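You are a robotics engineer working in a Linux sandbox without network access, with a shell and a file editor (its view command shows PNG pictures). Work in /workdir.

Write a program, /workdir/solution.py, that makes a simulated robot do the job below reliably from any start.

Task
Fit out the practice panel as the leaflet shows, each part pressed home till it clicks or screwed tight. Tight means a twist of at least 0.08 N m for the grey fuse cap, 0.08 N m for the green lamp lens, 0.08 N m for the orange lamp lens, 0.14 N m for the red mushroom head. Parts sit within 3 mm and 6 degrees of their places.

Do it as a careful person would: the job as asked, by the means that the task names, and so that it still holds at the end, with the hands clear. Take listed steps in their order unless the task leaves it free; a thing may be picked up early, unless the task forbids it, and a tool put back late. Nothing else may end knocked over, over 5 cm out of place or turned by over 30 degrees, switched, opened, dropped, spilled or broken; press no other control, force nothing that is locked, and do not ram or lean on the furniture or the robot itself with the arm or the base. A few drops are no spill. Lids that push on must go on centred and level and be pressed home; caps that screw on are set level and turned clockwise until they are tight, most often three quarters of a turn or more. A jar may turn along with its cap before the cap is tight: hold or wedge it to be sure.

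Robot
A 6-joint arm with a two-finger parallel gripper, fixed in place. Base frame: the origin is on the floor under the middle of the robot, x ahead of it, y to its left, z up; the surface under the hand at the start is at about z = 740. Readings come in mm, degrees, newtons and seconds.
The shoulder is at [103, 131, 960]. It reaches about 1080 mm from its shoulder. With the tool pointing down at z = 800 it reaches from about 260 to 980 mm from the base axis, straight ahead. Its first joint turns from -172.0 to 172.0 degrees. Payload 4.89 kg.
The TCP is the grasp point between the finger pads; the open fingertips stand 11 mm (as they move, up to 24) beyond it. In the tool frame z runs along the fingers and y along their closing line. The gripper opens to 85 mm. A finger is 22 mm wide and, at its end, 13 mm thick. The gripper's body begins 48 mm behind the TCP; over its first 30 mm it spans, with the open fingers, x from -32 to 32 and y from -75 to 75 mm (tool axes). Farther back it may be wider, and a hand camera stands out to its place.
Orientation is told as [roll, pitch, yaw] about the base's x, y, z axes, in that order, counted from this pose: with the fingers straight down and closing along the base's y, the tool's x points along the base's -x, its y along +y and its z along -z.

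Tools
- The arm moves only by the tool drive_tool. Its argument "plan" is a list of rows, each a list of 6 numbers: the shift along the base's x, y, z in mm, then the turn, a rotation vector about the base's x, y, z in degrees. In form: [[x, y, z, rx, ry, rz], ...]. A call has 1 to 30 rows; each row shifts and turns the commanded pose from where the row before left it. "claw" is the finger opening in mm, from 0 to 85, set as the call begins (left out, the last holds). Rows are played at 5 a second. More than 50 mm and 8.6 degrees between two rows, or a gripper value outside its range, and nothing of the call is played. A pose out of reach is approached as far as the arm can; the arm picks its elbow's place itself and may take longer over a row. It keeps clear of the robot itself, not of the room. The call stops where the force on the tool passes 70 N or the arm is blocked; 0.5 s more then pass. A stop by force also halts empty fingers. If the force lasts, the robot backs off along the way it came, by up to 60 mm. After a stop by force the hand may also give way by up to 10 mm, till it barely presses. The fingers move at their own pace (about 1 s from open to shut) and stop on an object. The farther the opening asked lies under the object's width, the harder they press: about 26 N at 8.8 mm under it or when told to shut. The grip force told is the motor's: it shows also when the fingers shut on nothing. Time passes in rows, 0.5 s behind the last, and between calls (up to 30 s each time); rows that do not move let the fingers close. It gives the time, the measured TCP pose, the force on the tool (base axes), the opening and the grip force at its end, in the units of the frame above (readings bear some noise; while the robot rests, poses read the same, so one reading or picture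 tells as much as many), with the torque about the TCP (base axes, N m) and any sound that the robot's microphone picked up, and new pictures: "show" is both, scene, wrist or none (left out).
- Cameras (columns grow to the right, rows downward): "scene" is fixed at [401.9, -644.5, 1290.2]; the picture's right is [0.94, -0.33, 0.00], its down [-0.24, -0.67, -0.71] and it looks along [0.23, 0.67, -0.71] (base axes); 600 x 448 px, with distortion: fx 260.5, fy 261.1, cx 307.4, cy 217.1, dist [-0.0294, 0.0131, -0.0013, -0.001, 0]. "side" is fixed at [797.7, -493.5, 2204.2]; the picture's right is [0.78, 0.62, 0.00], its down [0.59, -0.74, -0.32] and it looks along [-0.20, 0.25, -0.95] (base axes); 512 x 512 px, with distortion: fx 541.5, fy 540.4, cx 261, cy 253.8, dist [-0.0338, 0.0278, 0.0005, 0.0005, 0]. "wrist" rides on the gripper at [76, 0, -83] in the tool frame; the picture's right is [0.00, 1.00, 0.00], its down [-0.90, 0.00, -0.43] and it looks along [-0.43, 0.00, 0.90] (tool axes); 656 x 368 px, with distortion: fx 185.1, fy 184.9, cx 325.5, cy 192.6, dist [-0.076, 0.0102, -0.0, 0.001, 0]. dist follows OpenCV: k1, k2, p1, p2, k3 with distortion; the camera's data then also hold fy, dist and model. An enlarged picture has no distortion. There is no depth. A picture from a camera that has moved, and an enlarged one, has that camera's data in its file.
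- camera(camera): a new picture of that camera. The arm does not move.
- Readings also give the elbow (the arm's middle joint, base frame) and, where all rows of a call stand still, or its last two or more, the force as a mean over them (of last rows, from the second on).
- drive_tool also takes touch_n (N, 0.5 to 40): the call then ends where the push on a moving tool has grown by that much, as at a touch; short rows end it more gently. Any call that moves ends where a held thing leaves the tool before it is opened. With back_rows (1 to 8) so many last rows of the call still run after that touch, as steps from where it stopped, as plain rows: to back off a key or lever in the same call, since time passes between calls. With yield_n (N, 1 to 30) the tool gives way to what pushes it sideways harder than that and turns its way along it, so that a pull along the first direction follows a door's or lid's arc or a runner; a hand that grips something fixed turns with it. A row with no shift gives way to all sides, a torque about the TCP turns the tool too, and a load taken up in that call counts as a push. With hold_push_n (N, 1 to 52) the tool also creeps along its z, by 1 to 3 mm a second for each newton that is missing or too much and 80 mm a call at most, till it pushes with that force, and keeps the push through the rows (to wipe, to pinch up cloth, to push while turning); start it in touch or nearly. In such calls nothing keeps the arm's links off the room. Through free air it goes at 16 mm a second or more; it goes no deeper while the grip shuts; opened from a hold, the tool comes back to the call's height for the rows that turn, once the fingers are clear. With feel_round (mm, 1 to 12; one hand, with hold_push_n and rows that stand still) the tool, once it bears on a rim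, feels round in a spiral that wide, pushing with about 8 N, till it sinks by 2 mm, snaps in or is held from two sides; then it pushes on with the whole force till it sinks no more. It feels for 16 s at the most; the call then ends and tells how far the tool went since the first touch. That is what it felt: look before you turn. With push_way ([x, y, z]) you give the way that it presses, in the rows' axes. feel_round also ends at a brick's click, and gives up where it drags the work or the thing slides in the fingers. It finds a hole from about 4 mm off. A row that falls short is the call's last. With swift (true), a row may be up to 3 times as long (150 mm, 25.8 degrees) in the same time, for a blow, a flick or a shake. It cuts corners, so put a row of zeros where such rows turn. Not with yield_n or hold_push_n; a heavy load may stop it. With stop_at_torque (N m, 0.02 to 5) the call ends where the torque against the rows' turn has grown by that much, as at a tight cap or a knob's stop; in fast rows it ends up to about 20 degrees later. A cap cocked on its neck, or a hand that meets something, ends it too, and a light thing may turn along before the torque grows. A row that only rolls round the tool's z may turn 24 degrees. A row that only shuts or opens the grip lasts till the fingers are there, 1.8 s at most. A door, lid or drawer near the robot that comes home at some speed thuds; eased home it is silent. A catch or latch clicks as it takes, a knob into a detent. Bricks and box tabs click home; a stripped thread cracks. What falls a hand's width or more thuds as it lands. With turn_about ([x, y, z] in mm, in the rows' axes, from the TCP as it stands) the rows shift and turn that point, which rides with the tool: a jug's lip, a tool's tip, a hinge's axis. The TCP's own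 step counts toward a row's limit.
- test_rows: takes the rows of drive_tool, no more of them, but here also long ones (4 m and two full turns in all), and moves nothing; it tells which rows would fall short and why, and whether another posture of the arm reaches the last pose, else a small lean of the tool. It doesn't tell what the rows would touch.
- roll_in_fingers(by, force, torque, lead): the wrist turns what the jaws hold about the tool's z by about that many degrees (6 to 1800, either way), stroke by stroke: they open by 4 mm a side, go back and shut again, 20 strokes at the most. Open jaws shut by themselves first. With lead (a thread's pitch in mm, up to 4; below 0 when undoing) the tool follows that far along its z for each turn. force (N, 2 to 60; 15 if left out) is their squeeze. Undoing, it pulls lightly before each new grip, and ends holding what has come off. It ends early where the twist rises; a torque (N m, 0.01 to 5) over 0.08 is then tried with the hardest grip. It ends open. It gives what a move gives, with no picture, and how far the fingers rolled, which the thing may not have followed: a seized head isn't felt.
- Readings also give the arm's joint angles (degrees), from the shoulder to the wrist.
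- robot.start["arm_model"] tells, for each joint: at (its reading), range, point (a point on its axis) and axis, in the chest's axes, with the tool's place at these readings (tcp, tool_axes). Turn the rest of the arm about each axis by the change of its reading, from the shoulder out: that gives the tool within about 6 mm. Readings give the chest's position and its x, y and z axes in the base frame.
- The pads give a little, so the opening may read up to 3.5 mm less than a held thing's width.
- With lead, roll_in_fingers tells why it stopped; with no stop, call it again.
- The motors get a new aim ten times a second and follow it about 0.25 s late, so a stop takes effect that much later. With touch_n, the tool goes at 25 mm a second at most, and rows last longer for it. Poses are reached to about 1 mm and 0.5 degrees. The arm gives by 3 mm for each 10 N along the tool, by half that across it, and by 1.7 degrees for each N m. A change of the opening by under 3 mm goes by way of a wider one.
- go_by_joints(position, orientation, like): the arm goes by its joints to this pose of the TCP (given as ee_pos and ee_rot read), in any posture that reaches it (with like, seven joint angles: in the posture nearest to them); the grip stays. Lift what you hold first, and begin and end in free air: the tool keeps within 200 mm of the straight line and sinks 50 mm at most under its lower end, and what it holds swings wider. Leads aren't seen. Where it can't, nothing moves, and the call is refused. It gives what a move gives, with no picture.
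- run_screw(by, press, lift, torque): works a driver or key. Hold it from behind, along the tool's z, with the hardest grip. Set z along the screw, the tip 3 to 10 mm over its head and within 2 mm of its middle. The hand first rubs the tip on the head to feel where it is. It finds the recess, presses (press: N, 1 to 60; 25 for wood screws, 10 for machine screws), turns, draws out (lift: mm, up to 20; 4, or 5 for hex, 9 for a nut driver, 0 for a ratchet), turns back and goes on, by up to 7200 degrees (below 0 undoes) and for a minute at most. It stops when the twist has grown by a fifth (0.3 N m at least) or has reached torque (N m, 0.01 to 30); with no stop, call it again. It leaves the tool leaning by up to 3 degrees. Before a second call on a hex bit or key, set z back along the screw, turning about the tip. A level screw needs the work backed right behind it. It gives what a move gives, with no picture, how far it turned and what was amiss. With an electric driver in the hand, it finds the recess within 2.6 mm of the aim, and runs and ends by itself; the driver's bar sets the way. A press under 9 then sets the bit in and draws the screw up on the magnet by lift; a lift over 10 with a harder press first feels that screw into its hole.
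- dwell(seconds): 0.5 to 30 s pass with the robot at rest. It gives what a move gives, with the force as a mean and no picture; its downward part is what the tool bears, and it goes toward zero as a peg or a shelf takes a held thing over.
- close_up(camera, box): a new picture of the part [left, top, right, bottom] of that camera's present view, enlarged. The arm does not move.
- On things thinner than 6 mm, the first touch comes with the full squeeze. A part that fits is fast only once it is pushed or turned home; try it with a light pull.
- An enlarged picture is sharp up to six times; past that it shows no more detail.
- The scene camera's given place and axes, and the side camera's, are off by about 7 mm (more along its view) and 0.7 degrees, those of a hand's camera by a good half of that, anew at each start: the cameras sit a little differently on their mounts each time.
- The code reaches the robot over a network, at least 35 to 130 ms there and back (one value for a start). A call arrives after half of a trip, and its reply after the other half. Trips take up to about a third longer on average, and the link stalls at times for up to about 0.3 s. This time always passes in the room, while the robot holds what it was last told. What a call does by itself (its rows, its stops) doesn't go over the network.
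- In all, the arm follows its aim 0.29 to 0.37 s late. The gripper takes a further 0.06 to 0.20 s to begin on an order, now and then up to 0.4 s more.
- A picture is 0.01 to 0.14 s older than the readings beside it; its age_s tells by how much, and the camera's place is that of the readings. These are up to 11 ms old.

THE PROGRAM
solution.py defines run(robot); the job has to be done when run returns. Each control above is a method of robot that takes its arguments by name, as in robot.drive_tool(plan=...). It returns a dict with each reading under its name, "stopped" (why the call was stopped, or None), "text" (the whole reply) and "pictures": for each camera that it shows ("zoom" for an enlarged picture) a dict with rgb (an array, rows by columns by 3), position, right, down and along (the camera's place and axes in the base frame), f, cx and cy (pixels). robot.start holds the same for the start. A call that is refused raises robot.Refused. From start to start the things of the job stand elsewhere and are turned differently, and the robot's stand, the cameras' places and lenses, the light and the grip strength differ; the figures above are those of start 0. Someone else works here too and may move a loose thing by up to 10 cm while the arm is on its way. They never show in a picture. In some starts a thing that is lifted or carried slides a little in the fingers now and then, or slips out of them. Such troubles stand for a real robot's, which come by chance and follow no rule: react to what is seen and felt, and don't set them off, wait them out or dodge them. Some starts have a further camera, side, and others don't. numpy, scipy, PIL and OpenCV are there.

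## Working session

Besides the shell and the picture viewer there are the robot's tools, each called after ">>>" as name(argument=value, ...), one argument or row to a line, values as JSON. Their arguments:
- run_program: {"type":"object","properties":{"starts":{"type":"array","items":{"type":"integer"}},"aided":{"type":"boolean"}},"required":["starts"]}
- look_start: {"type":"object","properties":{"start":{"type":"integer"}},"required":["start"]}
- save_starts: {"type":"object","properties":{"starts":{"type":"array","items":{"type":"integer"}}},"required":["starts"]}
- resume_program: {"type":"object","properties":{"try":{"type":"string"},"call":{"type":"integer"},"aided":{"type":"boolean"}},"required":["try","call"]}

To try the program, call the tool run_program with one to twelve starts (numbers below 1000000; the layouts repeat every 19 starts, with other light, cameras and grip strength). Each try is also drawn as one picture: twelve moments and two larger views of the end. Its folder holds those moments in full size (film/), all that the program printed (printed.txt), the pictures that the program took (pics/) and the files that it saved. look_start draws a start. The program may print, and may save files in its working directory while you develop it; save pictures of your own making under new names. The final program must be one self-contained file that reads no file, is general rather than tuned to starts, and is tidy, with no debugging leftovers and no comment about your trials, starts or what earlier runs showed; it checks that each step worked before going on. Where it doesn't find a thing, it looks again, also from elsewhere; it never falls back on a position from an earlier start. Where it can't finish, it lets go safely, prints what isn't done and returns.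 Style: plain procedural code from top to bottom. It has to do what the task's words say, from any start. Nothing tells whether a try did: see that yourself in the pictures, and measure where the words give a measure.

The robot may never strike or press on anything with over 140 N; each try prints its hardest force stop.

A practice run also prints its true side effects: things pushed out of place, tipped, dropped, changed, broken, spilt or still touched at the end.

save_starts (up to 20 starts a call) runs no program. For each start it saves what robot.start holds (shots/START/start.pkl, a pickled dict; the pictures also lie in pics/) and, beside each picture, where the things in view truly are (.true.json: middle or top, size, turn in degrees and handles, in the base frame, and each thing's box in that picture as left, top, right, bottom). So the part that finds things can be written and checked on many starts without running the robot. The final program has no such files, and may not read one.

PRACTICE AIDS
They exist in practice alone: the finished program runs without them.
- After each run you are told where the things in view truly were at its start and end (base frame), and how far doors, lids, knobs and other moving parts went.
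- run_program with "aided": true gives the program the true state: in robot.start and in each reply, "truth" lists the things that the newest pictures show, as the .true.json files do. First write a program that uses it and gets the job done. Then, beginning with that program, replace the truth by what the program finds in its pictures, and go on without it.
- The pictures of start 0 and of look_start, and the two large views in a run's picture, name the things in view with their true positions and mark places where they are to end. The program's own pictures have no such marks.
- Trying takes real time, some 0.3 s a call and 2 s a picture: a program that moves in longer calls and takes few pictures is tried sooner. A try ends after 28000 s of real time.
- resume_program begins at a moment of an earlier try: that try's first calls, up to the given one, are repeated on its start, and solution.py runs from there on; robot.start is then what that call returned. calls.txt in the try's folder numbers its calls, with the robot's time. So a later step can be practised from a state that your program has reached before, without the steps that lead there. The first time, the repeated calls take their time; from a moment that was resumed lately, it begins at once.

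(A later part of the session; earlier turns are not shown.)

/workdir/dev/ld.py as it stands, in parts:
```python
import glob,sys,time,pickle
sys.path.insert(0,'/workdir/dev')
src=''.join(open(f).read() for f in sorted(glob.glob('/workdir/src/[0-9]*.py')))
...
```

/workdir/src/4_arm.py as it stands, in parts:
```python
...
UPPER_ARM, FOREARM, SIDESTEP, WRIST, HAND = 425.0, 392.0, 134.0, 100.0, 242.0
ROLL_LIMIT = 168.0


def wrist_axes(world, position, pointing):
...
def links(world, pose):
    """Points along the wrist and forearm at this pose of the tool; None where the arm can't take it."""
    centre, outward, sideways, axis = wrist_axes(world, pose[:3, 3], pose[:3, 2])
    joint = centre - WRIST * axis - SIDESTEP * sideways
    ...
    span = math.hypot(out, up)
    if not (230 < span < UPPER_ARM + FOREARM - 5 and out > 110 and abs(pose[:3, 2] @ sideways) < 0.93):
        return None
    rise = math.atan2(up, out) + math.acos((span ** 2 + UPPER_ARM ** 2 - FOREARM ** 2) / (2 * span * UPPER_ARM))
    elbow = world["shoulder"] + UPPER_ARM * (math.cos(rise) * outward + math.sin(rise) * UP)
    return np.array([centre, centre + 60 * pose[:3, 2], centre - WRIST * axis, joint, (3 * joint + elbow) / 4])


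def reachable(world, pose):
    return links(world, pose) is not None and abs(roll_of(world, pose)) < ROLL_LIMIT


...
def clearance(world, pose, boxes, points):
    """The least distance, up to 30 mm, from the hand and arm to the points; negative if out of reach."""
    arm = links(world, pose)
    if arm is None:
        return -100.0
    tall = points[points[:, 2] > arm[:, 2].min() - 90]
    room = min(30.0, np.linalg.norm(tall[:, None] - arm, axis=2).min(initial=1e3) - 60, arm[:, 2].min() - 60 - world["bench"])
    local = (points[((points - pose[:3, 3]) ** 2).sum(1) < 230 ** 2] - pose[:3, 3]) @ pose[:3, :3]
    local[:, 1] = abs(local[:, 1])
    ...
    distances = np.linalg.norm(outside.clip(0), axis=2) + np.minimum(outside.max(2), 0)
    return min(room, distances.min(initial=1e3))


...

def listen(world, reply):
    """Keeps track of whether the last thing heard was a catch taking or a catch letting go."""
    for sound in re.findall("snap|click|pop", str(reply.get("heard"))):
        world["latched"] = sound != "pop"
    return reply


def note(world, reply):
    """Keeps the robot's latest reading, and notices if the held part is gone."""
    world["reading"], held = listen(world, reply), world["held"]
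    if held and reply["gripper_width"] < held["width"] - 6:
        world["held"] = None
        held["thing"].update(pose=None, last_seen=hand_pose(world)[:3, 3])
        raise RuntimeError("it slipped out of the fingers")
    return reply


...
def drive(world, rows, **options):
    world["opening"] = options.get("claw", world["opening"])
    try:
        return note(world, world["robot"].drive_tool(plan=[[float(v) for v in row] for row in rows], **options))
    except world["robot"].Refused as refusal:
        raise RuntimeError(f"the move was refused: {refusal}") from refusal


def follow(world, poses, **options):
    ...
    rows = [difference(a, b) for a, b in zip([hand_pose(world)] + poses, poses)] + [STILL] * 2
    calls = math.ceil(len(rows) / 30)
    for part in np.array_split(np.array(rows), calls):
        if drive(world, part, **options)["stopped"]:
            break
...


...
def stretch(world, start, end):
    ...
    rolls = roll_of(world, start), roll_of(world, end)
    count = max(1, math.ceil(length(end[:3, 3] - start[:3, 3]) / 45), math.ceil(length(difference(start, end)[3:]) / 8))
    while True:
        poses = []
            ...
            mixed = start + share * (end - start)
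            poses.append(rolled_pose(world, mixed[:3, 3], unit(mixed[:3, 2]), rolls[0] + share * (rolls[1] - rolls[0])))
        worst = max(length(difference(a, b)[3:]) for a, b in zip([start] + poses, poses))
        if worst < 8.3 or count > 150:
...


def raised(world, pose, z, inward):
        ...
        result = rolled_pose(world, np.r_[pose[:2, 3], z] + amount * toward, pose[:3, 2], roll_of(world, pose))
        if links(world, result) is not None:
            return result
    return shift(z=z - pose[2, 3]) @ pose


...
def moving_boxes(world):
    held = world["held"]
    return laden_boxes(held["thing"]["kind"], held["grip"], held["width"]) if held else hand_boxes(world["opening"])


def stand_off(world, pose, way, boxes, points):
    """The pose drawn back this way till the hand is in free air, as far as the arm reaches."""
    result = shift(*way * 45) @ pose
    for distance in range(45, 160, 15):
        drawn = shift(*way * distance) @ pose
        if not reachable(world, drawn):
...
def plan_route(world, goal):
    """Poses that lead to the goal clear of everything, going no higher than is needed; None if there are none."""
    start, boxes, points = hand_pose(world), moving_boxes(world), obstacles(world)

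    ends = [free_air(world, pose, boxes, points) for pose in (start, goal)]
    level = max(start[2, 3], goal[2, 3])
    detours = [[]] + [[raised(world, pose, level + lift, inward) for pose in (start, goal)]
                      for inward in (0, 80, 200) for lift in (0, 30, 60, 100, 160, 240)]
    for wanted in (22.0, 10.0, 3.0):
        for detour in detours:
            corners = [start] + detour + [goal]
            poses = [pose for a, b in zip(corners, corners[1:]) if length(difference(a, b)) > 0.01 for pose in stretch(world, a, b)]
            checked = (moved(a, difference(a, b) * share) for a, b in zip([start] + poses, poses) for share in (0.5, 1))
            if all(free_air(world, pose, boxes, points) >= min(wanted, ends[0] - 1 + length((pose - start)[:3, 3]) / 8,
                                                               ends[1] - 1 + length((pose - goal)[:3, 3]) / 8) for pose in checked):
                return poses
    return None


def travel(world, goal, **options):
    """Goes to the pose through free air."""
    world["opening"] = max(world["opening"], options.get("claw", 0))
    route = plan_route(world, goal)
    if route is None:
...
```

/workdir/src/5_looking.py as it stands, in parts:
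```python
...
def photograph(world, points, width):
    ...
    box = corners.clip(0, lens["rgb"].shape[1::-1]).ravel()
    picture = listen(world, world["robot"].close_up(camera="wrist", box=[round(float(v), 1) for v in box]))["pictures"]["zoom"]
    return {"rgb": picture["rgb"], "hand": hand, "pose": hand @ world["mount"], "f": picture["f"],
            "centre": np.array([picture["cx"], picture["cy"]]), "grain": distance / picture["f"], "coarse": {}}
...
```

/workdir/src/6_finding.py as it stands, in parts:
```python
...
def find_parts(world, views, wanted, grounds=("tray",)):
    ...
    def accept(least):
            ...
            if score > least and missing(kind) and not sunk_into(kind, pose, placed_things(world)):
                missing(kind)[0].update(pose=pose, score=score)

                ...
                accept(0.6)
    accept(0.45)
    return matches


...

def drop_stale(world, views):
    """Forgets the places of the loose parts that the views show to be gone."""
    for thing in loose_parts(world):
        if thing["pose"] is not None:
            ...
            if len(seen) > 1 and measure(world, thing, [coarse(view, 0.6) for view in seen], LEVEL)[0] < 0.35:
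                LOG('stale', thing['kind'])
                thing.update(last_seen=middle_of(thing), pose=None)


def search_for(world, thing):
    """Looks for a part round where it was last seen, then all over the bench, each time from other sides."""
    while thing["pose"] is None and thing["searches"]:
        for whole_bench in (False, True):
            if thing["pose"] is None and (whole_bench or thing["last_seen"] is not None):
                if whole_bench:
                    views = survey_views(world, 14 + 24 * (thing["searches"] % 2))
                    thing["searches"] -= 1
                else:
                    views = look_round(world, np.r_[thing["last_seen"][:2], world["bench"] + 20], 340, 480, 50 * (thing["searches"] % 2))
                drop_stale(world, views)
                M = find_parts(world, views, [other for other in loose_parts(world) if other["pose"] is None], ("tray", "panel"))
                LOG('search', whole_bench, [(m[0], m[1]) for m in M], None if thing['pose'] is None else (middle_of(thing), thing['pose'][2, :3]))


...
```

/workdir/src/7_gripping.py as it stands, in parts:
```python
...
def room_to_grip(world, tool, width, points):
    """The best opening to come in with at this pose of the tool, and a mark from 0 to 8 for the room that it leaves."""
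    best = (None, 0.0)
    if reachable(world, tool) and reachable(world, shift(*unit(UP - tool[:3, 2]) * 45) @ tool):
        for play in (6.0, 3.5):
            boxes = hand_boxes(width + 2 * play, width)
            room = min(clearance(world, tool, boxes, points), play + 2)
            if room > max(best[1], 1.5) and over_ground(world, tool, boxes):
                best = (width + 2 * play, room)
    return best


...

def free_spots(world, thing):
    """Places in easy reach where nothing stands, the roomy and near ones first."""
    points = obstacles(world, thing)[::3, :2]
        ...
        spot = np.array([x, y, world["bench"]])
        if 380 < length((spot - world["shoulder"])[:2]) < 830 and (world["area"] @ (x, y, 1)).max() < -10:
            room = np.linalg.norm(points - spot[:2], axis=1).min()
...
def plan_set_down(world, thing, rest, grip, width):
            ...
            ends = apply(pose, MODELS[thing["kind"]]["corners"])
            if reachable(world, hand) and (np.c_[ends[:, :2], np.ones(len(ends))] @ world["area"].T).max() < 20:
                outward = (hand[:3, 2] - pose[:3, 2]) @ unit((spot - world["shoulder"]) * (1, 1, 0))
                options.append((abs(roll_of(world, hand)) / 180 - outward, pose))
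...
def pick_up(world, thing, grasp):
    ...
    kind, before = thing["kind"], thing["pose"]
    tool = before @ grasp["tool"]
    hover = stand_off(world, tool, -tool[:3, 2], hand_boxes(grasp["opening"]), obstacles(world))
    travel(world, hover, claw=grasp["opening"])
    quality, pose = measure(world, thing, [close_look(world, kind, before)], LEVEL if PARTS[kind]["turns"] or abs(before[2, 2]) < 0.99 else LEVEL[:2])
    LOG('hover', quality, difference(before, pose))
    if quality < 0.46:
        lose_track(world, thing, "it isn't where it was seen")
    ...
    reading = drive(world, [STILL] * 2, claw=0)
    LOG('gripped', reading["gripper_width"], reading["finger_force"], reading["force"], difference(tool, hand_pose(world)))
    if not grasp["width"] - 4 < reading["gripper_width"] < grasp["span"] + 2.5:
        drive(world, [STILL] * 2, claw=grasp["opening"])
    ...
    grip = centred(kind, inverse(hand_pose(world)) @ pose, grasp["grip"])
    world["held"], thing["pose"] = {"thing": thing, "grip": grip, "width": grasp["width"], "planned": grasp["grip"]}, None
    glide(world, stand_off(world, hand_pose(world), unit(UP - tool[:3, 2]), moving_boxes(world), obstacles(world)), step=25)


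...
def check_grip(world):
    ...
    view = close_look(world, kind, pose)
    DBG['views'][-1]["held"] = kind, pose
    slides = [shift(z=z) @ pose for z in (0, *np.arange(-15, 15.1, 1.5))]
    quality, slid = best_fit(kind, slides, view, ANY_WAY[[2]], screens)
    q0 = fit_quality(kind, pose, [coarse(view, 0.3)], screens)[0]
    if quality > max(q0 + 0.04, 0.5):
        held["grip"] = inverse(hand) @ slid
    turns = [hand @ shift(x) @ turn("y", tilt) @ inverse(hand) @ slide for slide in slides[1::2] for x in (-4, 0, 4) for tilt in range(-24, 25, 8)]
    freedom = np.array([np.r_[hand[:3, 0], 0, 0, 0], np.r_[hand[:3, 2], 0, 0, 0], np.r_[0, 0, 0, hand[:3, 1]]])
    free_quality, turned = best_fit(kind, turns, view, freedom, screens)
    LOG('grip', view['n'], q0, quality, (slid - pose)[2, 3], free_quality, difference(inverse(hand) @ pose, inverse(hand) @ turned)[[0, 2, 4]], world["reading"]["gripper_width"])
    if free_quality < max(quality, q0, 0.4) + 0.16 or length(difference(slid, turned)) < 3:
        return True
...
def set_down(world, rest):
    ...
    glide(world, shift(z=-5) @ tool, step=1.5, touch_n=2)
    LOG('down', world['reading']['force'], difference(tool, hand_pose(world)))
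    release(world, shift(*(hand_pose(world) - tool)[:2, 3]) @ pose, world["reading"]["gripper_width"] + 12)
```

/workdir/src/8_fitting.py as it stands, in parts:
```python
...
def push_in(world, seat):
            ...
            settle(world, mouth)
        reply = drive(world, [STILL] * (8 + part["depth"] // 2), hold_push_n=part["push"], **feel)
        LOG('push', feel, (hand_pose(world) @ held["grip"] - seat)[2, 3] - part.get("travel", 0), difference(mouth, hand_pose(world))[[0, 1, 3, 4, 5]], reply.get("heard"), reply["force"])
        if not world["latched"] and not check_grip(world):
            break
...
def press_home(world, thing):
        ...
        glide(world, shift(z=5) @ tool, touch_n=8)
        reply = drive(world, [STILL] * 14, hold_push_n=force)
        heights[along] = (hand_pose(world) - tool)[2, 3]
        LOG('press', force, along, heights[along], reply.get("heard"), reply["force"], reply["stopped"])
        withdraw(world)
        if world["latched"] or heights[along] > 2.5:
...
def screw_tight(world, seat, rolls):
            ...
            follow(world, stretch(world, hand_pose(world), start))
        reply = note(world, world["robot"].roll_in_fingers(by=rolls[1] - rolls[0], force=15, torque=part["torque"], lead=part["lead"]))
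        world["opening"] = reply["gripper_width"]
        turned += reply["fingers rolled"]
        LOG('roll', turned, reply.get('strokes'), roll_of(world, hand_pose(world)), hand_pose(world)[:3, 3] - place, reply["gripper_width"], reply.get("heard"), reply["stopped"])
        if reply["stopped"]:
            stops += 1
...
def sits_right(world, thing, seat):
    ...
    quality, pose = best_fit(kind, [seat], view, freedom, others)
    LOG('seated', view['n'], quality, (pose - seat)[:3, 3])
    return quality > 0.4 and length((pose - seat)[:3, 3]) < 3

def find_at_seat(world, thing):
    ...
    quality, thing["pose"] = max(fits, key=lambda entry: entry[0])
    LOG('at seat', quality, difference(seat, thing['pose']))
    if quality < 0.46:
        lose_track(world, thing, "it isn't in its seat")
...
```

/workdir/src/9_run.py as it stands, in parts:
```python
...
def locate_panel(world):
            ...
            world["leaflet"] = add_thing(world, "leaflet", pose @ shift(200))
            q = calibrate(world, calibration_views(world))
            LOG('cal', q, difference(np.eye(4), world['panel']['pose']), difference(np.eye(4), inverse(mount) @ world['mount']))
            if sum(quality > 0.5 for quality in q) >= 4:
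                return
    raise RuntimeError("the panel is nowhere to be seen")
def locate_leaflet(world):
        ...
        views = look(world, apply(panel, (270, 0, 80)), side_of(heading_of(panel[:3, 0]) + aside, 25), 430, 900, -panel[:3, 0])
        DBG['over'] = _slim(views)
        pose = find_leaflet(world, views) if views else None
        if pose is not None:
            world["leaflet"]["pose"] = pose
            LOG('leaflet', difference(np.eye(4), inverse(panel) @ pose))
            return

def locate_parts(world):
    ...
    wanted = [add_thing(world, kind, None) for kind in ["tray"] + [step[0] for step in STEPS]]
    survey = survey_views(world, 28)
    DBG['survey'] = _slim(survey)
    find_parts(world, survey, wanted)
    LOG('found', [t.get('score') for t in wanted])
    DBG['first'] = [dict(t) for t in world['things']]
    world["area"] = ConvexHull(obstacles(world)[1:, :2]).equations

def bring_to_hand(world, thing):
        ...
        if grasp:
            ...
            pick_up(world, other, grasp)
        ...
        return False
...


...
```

```bash
cd /workdir; cp -r src src_v19; cat > /tmp/e1.py <<'EOF'
import sys; sys.path.insert(0,'/workdir/dev')
from sub import sub
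sub('4_arm.py',
'''    """Points along the wrist and forearm at this pose of the tool; None where the arm can't take it."""
''','''    """Whether the arm can take this pose of the tool, and points along its wrist and forearm there."""
''',
'''    if not (230 < span < UPPER_ARM + FOREARM - 5 and out > 110 and abs(pose[:3, 2] @ sideways) < 0.93):
        return None
    rise = math.atan2(up, out) + math.acos((span ** 2 + UPPER_ARM ** 2 - FOREARM ** 2) / (2 * span * UPPER_ARM))
''','''    in_reach = 230 < span < UPPER_ARM + FOREARM - 5 and out > 110 and abs(pose[:3, 2] @ sideways) < 0.93
    cosine = (span ** 2 + UPPER_ARM ** 2 - FOREARM ** 2) / (2 * span * UPPER_ARM)
    rise = math.atan2(up, out) + math.acos(min(cosine, 1))
''',
'''    return np.array([centre, centre + 60 * pose[:3, 2], centre - WRIST * axis, joint, (3 * joint + elbow) / 4])
''','''    points = [centre, centre + 60 * pose[:3, 2], centre - WRIST * axis, joint, (3 * joint + elbow) / 4]
    return in_reach, np.array(points)
''',
'''    return links(world, pose) is not None and abs(roll_of(world, pose)) < ROLL_LIMIT
''','''    return links(world, pose)[0] and abs(roll_of(world, pose)) < ROLL_LIMIT


def approachable(world, pose, ways):
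    """Whether the arm reaches the pose, and can also draw back from it in each of these ways."""
    return reachable(world, pose) and all(reachable(world, shift(*way * STEP_BACK) @ pose) for way in ways)
''',
'''ROLL_LIMIT = 168.0
''','''ROLL_LIMIT = 168.0
STEP_BACK = 45
''',
'''    """The least distance, up to 30 mm, from the hand and arm to the points; negative if out of reach."""
    arm = links(world, pose)
    if arm is None:
        return -100.0
    tall = points[points[:, 2] > arm[:, 2].min() - 90]
    room = min(30.0, np.linalg.norm(tall[:, None] - arm, axis=2).min(initial=1e3) - 60, arm[:, 2].min() - 60 - world["bench"])
''','''    """The least distance, up to 30 mm, from the hand and arm to the points."""
    arm = links(world, pose)[1]
    tall = points[points[:, 2] > arm[:, 2].min() - 90]
    room = min(np.linalg.norm(tall[:, None] - arm, axis=2).min(initial=90), arm[:, 2].min() - world["bench"]) - 60
''',
'''    return min(room, distances.min(initial=1e3))
''','''    return min(room, distances.min(initial=30))
''',
'''def listen(world, reply):
    """Keeps track of whether the last thing heard was a catch taking or a catch letting go."""
    for sound in re.findall("snap|click|pop", str(reply.get("heard"))):
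        world["latched"] = sound != "pop"
    return reply


def note(world, reply):
    """Keeps the robot's latest reading, and notices if the held part is gone."""
    world["reading"], held = listen(world, reply), world["held"]
    if held and reply["gripper_width"] < held["width"] - 6:
        world["held"] = None
        held["thing"].update(pose=None, last_seen=hand_pose(world)[:3, 3])
        raise RuntimeError("it slipped out of the fingers")
    return reply
''','''def call(world, control, **arguments):
    """Calls one of the robot's controls, and notes whether the last sound was a catch taking or letting go."""
    try:
        reply = getattr(world["robot"], control)(**arguments)
    except world["robot"].Refused as refusal:
        raise RuntimeError(f"{control} was refused: {refusal}") from refusal
    for sound in re.findall("snap|click|pop", str(reply.get("heard"))):
        world["latched"] = sound != "pop"
    return reply
''',
'''    world["opening"] = options.get("claw", world["opening"])
    try:
        return note(world, world["robot"].drive_tool(plan=[[float(v) for v in row] for row in rows], **options))
    except world["robot"].Refused as refusal:
        raise RuntimeError(f"the move was refused: {refusal}") from refusal
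''','''    """Plays the rows and keeps the reading; notices if the held part is gone."""
    before, held = hand_pose(world)[:3, 3], world["held"]
    world["opening"] = options.get("claw", world["opening"])
    world["reading"] = call(world, "drive_tool", plan=np.asarray(rows, float).tolist(), **options)
    if held and world["reading"]["gripper_width"] < held["width"] - 6:
        here = hand_pose(world)[:3, 3]
        held["thing"].update(pose=None, last_seen=here + (before - here) * 60 / max(length(before - here), 120))
        world["held"] = None
        raise RuntimeError("it slipped out of the fingers")
    return world["reading"]
''',
'''    calls = math.ceil(len(rows) / 30)
    for part in np.array_split(np.array(rows), calls):
''','''    for part in np.array_split(np.array(rows), math.ceil(len(rows) / 30)):
''',
'''    count = max(1, math.ceil(length(end[:3, 3] - start[:3, 3]) / 45), math.ceil(length(difference(start, end)[3:]) / 8))
''','''    change = difference(start, end)
    count = max(1, math.ceil(length(change[:3]) / 45), math.ceil(length(change[3:]) / 8))
''',
'''            poses.append(rolled_pose(world, mixed[:3, 3], unit(mixed[:3, 2]), rolls[0] + share * (rolls[1] - rolls[0])))
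''','''            poses.append(rolled_pose(world, mixed[:3, 3], unit(mixed[:3, 2]), np.interp(share, (0, 1), rolls)))
''',
'''        if links(world, result) is not None:
''','''        if links(world, result)[0]:
''',
'''    return laden_boxes(held["thing"]["kind"], held["grip"], held["width"]) if held else hand_boxes(world["opening"])
''','''    return laden_boxes(held["thing"]["kind"], held["grip"], held["width"]) if held else hand_boxes(world["opening"])
''',
'''    result = shift(*way * 45) @ pose
    for distance in range(45, 160, 15):
''','''    result = shift(*way * STEP_BACK) @ pose
    for distance in range(STEP_BACK, 160, 15):
''',
'''    start, boxes, points = hand_pose(world), moving_boxes(world), obstacles(world)

    ends = [free_air(world, pose, boxes, points) for pose in (start, goal)]
    level = max(start[2, 3], goal[2, 3])
    detours = [[]] + [[raised(world, pose, level + lift, inward) for pose in (start, goal)]
                      for inward in (0, 80, 200) for lift in (0, 30, 60, 100, 160, 240)]
    for wanted in (22.0, 10.0, 3.0):
        for detour in detours:
            corners = [start] + detour + [goal]
            poses = [pose for a, b in zip(corners, corners[1:]) if length(difference(a, b)) > 0.01 for pose in stretch(world, a, b)]
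            checked = (moved(a, difference(a, b) * share) for a, b in zip([start] + poses, poses) for share in (0.5, 1))
            if all(free_air(world, pose, boxes, points) >= min(wanted, ends[0] - 1 + length((pose - start)[:3, 3]) / 8,
                                                               ends[1] - 1 + length((pose - goal)[:3, 3]) / 8) for pose in checked):
                return poses
    return None
''','''    start, boxes, points = hand_pose(world), moving_boxes(world), obstacles(world)
    ends = start, goal
    rooms = np.array([free_air(world, end, boxes, points) for end in ends])
    leeway = np.array([0 if links(world, end)[0] else 100 for end in ends])

    def passable(pose, wanted):
        gaps = np.array([length((pose - end)[:3, 3]) for end in ends])
        in_reach = links(world, pose)[0] or (gaps < leeway).any()
        return in_reach and free_air(world, pose, boxes, points) >= min(wanted, *(rooms - 1 + gaps / 8))

    level = max(start[2, 3], goal[2, 3])
    detours = [[]] + [[raised(world, end, level + lift, inward) for end in ends]
                      for inward in (0, 80, 200) for lift in (0, 30, 60, 100, 160, 240)]
    for wanted, detour in itertools.product((22.0, 10.0, 3.0), detours):
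        legs = [(a, b) for a, b in zip([start] + detour, detour + [goal]) if length(difference(a, b)) > 0.01]
        poses = [pose for a, b in legs for pose in stretch(world, a, b)]
        if all(passable(moved(a, difference(a, b) * share), wanted)
               for a, b in zip([start] + poses, poses) for share in (0.5, 1)):
            return poses
    return None
''')
sub('5_looking.py',
'''    picture = listen(world, world["robot"].close_up(camera="wrist", box=[round(float(v), 1) for v in box]))["pictures"]["zoom"]
''','''    picture = call(world, "close_up", camera="wrist", box=box.round(1).tolist())["pictures"]["zoom"]
''')
sub('6_finding.py',
'''.update(pose=pose, score=score)''','''["pose"] = pose''',
'''    accept(0.45)
    return matches
''','''    accept(0.45)
''',
'''                LOG('stale', thing['kind'])
''','',
'''    while thing["pose"] is None and thing["searches"]:
        for whole_bench in (False, True):
            if thing["pose"] is None and (whole_bench or thing["last_seen"] is not None):
                if whole_bench:
                    views = survey_views(world, 14 + 24 * (thing["searches"] % 2))
                    thing["searches"] -= 1
                else:
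                    views = look_round(world, np.r_[thing["last_seen"][:2], world["bench"] + 20], 340, 480, 50 * (thing["searches"] % 2))
                drop_stale(world, views)
                M = find_parts(world, views, [other for other in loose_parts(world) if other["pose"] is None], ("tray", "panel"))
                LOG('search', whole_bench, [(m[0], m[1]) for m in M], None if thing['pose'] is None else (middle_of(thing), thing['pose'][2, :3]))
''','''    while thing["pose"] is None and thing["searches"]:
        again = thing["searches"] % 2
        if thing["last_seen"] is not None:
            spot = np.r_[thing["last_seen"][:2], world["bench"] + 20]
            take_stock(world, look_round(world, spot, 340, 480, 50 * again))
        if thing["pose"] is None:
            thing["searches"] -= 1
            take_stock(world, survey_views(world, 14 + 24 * again))
''',
'''def drop_stale(world, views):
    """Forgets the places of the loose parts that the views show to be gone."""
''','''def take_stock(world, views):
    """Forgets the places of the loose parts that the views show to be gone, and finds those that are lost."""
''',
'''                thing.update(last_seen=middle_of(thing), pose=None)
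''','''                thing.update(last_seen=middle_of(thing), pose=None)
    find_parts(world, views, [thing for thing in loose_parts(world) if thing["pose"] is None], ("tray", "panel"))
''')
sub('7_gripping.py',
'''    """The best opening to come in with at this pose of the tool, and a mark from 0 to 8 for the room that it leaves."""
    best = (None, 0.0)
    if reachable(world, tool) and reachable(world, shift(*unit(UP - tool[:3, 2]) * 45) @ tool):
        for play in (6.0, 3.5):
            boxes = hand_boxes(width + 2 * play, width)
            room = min(clearance(world, tool, boxes, points), play + 2)
            if room > max(best[1], 1.5) and over_ground(world, tool, boxes):
                best = (width + 2 * play, room)
    return best
''','''    """The best opening to come in with here, or None, and a mark for the room that it leaves, less if it has failed."""
    opening, most = None, 1.5
    if approachable(world, tool, (-tool[:3, 2], unit(UP - tool[:3, 2]))):
        for play in (6.0, 3.5):
            boxes = hand_boxes(width + 2 * play, width)
            room = min(clearance(world, tool, boxes, points), play + 2)
            if room > most and over_ground(world, tool, boxes):
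                opening, most = width + 2 * play, room
    return opening, most - 4 * sum(length(difference(tool, earlier)) < 12 for earlier in world["tried"])
''',
'''            if reachable(world, hand) and (np.c_[ends[:, :2], np.ones(len(ends))] @ world["area"].T).max() < 20:
''','''            if inside_area(world, ends[:, :2], -20) and approachable(world, hand, (UP, -hand[:3, 2])):
''',
'''def free_spots(world, thing):
''','''def inside_area(world, places, margin):
    """Whether the places are all so far inside the stretch of bench that the things lay on."""
    return (places @ world["area"][:, :2].T + world["area"][:, 2]).max() < -margin


def free_spots(world, thing):
''',
'''(world["area"] @ (x, y, 1)).max() < -10:''','''inside_area(world, spot[:2], 10):''',
'''    tool = before @ grasp["tool"]
''','''    tool = before @ grasp["tool"]
    world["tried"].append(tool)
''',
'''    quality, pose = measure(world, thing, [close_look(world, kind, before)], LEVEL if PARTS[kind]["turns"] or abs(before[2, 2]) < 0.99 else LEVEL[:2])
    LOG('hover', quality, difference(before, pose))
''','''    freedom = LEVEL if PARTS[kind]["turns"] or abs(before[2, 2]) < 0.99 else LEVEL[:2]
    quality, pose = measure(world, thing, [close_look(world, kind, before)], freedom)
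''',
'''    LOG('gripped', reading["gripper_width"], reading["finger_force"], reading["force"], difference(tool, hand_pose(world)))
''','',
'''    world["held"], thing["pose"] = {"thing": thing, "grip": grip, "width": grasp["width"], "planned": grasp["grip"]}, None
    glide(world, stand_off(world, hand_pose(world), unit(UP - tool[:3, 2]), moving_boxes(world), obstacles(world)), step=25)
''','''    world["held"] = {"thing": thing, "grip": grip, "width": grasp["width"], "planned": grasp["grip"]}
    world["tried"], thing["pose"] = [], None
    lifted = stand_off(world, hand_pose(world), unit(UP - tool[:3, 2]), moving_boxes(world), obstacles(world))
    glide(world, lifted, step=25)
''',
'''    DBG['views'][-1]["held"] = kind, pose
''','',
'''    q0 = fit_quality(kind, pose, [coarse(view, 0.3)], screens)[0]
    if quality > max(q0 + 0.04, 0.5):
        held["grip"] = inverse(hand) @ slid
    turns = [hand @ shift(x) @ turn("y", tilt) @ inverse(hand) @ slide for slide in slides[1::2] for x in (-4, 0, 4) for tilt in range(-24, 25, 8)]
''','''    as_gripped = fit_quality(kind, pose, [coarse(view, 0.3)], screens)[0]
    if quality > max(as_gripped + 0.04, 0.5):
        held["grip"] = inverse(hand) @ slid
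    turns = [hand @ shift(x) @ turn("y", tilt) @ inverse(hand) @ slide
             for slide in slides[1::2] for x in (-4, 0, 4) for tilt in range(-24, 25, 8)]
''',
'''    LOG('grip', view['n'], q0, quality, (slid - pose)[2, 3], free_quality, difference(inverse(hand) @ pose, inverse(hand) @ turned)[[0, 2, 4]], world["reading"]["gripper_width"])
    if free_quality < max(quality, q0, 0.4)''','''    if free_quality < max(quality, as_gripped, 0.4)''',
'''    LOG('down', world['reading']['force'], difference(tool, hand_pose(world)))
''','')
sub('8_fitting.py',
'''        reply = drive(world, [STILL] * (8 + part["depth"] // 2), hold_push_n=part["push"], **feel)
        LOG('push', feel, (hand_pose(world) @ held["grip"] - seat)[2, 3] - part.get("travel", 0), difference(mouth, hand_pose(world))[[0, 1, 3, 4, 5]], reply.get("heard"), reply["force"])
''','''        drive(world, [STILL] * (8 + part["depth"] // 2), hold_push_n=part["push"], **feel)
''',
'''        reply = drive(world, [STILL] * 14, hold_push_n=force)
''','''        drive(world, [STILL] * 14, hold_push_n=force)
''',
'''        LOG('press', force, along, heights[along], reply.get("heard"), reply["force"], reply["stopped"])
''','',
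'''        reply = note(world, world["robot"].roll_in_fingers(by=rolls[1] - rolls[0], force=15, torque=part["torque"], lead=part["lead"]))
        world["opening"] = reply["gripper_width"]
''','''        reply = call(world, "roll_in_fingers", by=rolls[1] - rolls[0], torque=part["torque"], lead=part["lead"])
        world.update(reading=reply, opening=reply["gripper_width"])
''',
'''        LOG('roll', turned, reply.get('strokes'), roll_of(world, hand_pose(world)), hand_pose(world)[:3, 3] - place, reply["gripper_width"], reply.get("heard"), reply["stopped"])
''','',
'''    LOG('seated', view['n'], quality, (pose - seat)[:3, 3])
''','',
'''    LOG('at seat', quality, difference(seat, thing['pose']))
''','')
sub('9_run.py',
'''            q = calibrate(world, calibration_views(world))
            LOG('cal', q, difference(np.eye(4), world['panel']['pose']), difference(np.eye(4), inverse(mount) @ world['mount']))
            if sum(quality > 0.5 for quality in q) >= 4:
''','''            if sum(quality > 0.5 for quality in calibrate(world, calibration_views(world))) >= 4:
''',
'''        DBG['over'] = _slim(views)
''','',
'''            LOG('leaflet', difference(np.eye(4), inverse(panel) @ pose))
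''','',
'''    survey = survey_views(world, 28)
    DBG['survey'] = _slim(survey)
    find_parts(world, survey, wanted)
    LOG('found', [t.get('score') for t in wanted])
    DBG['first'] = [dict(t) for t in world['things']]
''','''    find_parts(world, survey_views(world, 28), wanted)
''',
'''            LOG('shift', other['kind'], middle_of(other), other['pose'][2, :3], grasp['span'], grasp['width'], grasp['opening'], angle_between((other['pose'] @ grasp['tool'])[:3, 2], -UP))
''','',
'''    LOG('grasp', thing['kind'], thing['pose'][:3, 3], grasp['width'], grasp['opening'])
''','',
'''        drive(world, [STILL] * 2, claw=held["width"] + 12)
    withdraw(world)
''','''        drive(world, [STILL] * 2, claw=held["width"] + 12)
    hand = hand_pose(world)
    if reachable(world, hand) and free_air(world, hand, moving_boxes(world), obstacles(world)) < 20:
        withdraw(world)
''',
'''    world = {"robot": robot, "reading": start, "lens": lens, "things": [], "doubted": [], "held": None, "latched": False, "opening": 85.0,
             "bench": 740.0, "shoulder": np.add(start["chest position"], start["arm_model"]["point"][0])}
''','''    world = {"robot": robot, "reading": start, "lens": lens, "bench": 740.0, "opening": 85.0,
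             "things": [], "doubted": [], "tried": [], "held": None, "latched": False,
             "shoulder": np.add(start["chest position"], start["arm_model"]["point"][0])}
''',
'''    DBG['world'] = world
''','')
EOF
python3 /tmp/e1.py; grep -n "LOG\|DBG\|_slim\|'" src/*.py | grep -v '"""\|#\|it isn\|can.t\|didn\|won.t' | head; awk 'length>120{print FILENAME":"FNR": "length}' src/*.py | wc -l;  awk 'length>120{print FILENAME":"FNR": "$0}' src/*.py
```

```text
src/9_run.py:78:            print(f"{held['thing']['kind']}: {trouble}")
50
src/2_models.py:61:     return cap_shape("red", 6.5, (12, 0), (12, 13.8)) + lathe("red", 0, 0, (19.9, 13.8), (19.9, 21.8), (15.8, 25.9), (6, 28))
src/2_models.py:74:         bodies += lathe("black", -65, y, (12, 30), (12, 34.3), (11.5, 34.8)) + lathe("black", -65, y, (9, 34.8), (9, 51.65))
src/2_models.py:167:             "corners": corners[ConvexHull(corners).vertices], "middle": (low + high) / 2, "size": high - low, "aspects": {}}
src/2_models.py:175: # tips: the fingertips' heights on the standing part, the best first. waist: the height at which a slanted grip takes it.
src/2_models.py:199:     "fuse cap": dict(ROUND, colour="dark", widths={0: 25.8}, tips=(11, 15), waist=15, depth=23, lead=2, torque=0.12, travel=3.8),
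src/3_vision.py:50:     values = np.dstack([logs[..., 0] - logs[..., 1], logs[..., 2] - logs[..., 1], (logs[..., 0] + logs[..., 1] + logs[..., 2]) / 3])
src/3_vision.py:182:     merit = ((middle >= before) & (middle > after)) * middle / (middle + 8) * np.exp(-0.5 * (steps / (0.6 * reach)) ** 2)
src/3_vision.py:243:     """The middles of a coarse view's patches of this colour that are at least so many mm wide, leaving out explained pixels."""
src/3_vision.py:245:     _, _, stats, middles = cv2.connectedComponentsWithStats(cv2.morphologyEx(mask, cv2.MORPH_OPEN, np.ones((3, 3), np.uint8)))
src/4_arm.py:13:     outward, sideways = np.array([math.cos(waist), math.sin(waist), 0]), np.array([-math.sin(waist), math.cos(waist), 0])
src/5_looking.py:17:     corners = corners * (1 + lens["dist"][0] * radii + lens["dist"][1] * radii ** 2) * lens["f"] + (lens["cx"], lens["cy"])
src/5_looking.py:44:         pose = frame(point + way * (distance + farther), wanted, -way) @ turn("z", spin) @ shift(*-world["mount"][:3, 3])
src/5_looking.py:51:     """Takes a picture of the point from about this side; gives it in a list, which is empty if no such view can be had."""
src/5_looking.py:79:             found += search("panel", [disc @ turn("z", yaw) @ shift(65, 145, -30) for yaw in range(0, 360, 3)], [view], 16, 4)
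src/5_looking.py:89:     guesses = [panel] + [pose for _, pose in search("panel", [shift(z=z) @ panel for z in range(-16, 17, 8)], [rough], 18, 2)]
src/5_looking.py:92:     return refine("panel", refine("panel", pose, [coarse(view, 0.8)], ANY_WAY, (3, 2)), [coarse(view, 0.1)], ANY_WAY, (3,))
src/5_looking.py:98:     for y, heading, slant, facing, distance in ((-90, 0, 0, 180, 260), (-90, -90, 32, 90, 210), (-70, 180, 35, 180, 210),
src/5_looking.py:112:     traces = [trace("panel", pose, view, 2) for pose, view in zip(seeming, sharp) if fit_quality("panel", pose, [view])[0] > 0.5]
src/5_looking.py:133:             views += look(world, apply(panel, (x, y, 10)), side_of(yaw + side * (105 + 12 * row), slant), 430, 560, -panel[:3, 0])
src/6_finding.py:44:         explained = covered(view, known, colour, 2) | covered(view, [t for t in known if t["kind"] not in grounds], rim=2)
src/6_finding.py:47:             on_bench = near_bench[int(middle[1]), int(middle[0])] and length(spot - world["panel"]["pose"][:3, 3]) < WORK_RADIUS
src/6_finding.py:57:     return [spot for spot in spots if np.mean([shows_colour(view, spot) for view in showing(views, spot + rise * UP, 4, 4)] or 0) >= 0.5]
src/6_finding.py:69:     """How well a pose explains coarse views, from 0 to 1: by its edges, its colours, and its colour's ending with it."""
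src/6_finding.py:95:     return sum(thing["kind"] == kind and length(middle_of(thing) - middle) < 4 and angle_between(thing["pose"][:3, 2], pose[:3, 2]) < 15
src/6_finding.py:109:     return search(kind, poses, [coarse(view, grain) for view in views], 9 + length(MODELS[kind]["size"]) / 5, 2 * grain)[:2]
src/6_finding.py:132:     """Gives each of the wanted things that the views show its pose: big things first, and sure matches before unsure ones."""
src/6_finding.py:147:         seen = sorted((entry for entry in seen if entry[1]), key=lambda entry: -lying_near(kind, DOWN, *entry, 1.6)[0][0])
src/6_finding.py:159:     poses = [panel @ shift(x, y) @ turn("z", yaw) for x in range(160, 340, 40) for y in range(-160, 170, 40) for yaw in range(-24, 25, 2)]
src/6_finding.py:167:     return [view for aside in (-100, 0, 100) for view in look(world, point, side_of(toward + aside, 30), distance, width)]
src/6_finding.py:171:     return [thing for thing in world["things"] if thing["kind"] in PARTS and thing["kind"] != "tray" and not thing["fitted"]]
src/6_finding.py:198:     """Fits the part's pose to close views, also trying it shifted and end for end, as (how well they agree with it, pose)."""
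src/6_finding.py:206:         fits.append(((rating(kind, pose, middling, others) + np.mean(fit_quality(kind, pose, middling, others))) / 2, pose))
src/7_gripping.py:31:     """Of the turns of the seat that are all the same for this part, the one that leaves the hand most room, as (room, pose)."""
src/7_gripping.py:51:             options.append((cost, {"tool": tool, "grip": inverse(tool), "span": width, "width": width, "opening": opening}))
src/7_gripping.py:95:     """The tool's poses near this one on a part that clear the ground at each of its poses, as (hold, pose), the firmest first."""
src/7_gripping.py:108:     for (spin, width, rank), lean, along in itertools.product(spins(kind), range(-180, 180, 10), part.get("along", (0,))):
src/7_gripping.py:117:                     grasp = {"tool": askew @ tool, "grip": inverse(tool), "span": span, "width": width, "opening": opening, "rest": rest}
src/7_gripping.py:124:     """A grasp with which a part can be stood on a free spot, or else laid there ready for that; None if there is none."""
src/7_gripping.py:135:     """A round part's pose spun so that its y is level, and any part's tilt dropped if it is within the error of measuring."""
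src/7_gripping.py:193:     poses = [refine(kind, refine(kind, guess, rough, freedom, (3,), screens), fine, freedom, (3, 2), screens) for guess in guesses[:3]]
src/8_fitting.py:20:     """Presses on the part's top with the shut fingers, harder each time; tells whether it clicked or is as low as its seat."""
src/8_fitting.py:49:     """Turns the held cap, which sits on its thread, stroke by stroke; tells whether it came tight at the thread's end."""
src/8_fitting.py:102:     travel(world, stand_off(world, shift(z=part["depth"] - 15) @ seat @ inverse(held["grip"]), UP, moving_boxes(world), points))
src/8_fitting.py:111:         home = sits_right(world, thing, seat) if thing["kind"] == "fuse" else world["latched"] or press_home(world, thing)
src/9_run.py:21:         views = look(world, apply(panel, (270, 0, 80)), side_of(heading_of(panel[:3, 0]) + aside, 25), 430, 900, -panel[:3, 0])
src/9_run.py:37:     gaps = [(length(middle_of(other) - middle_of(thing)), other) for other in loose_parts(world) if other["pose"] is not None]
src/9_run.py:49:     """The loose part of this kind that is nearest to the seat, after looking for any that is lost; None if none is found."""
src/9_run.py:53:     return min((thing for thing in loose if thing["pose"] is not None), key=lambda t: length((t["pose"] - seat)[:3, 3]), default=None)
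src/9_run.py:75:             set_down(world, resting(held["thing"]["kind"], min(PARTS[held["thing"]["kind"]]["rests"], key=lambda side: pose[2, :3] @ side)))
src/9_run.py:109:     world["mount"] = inverse(hand_pose(world)) @ frame(lens["position"], np.array(lens["right"]), np.array(lens["along"]))
```

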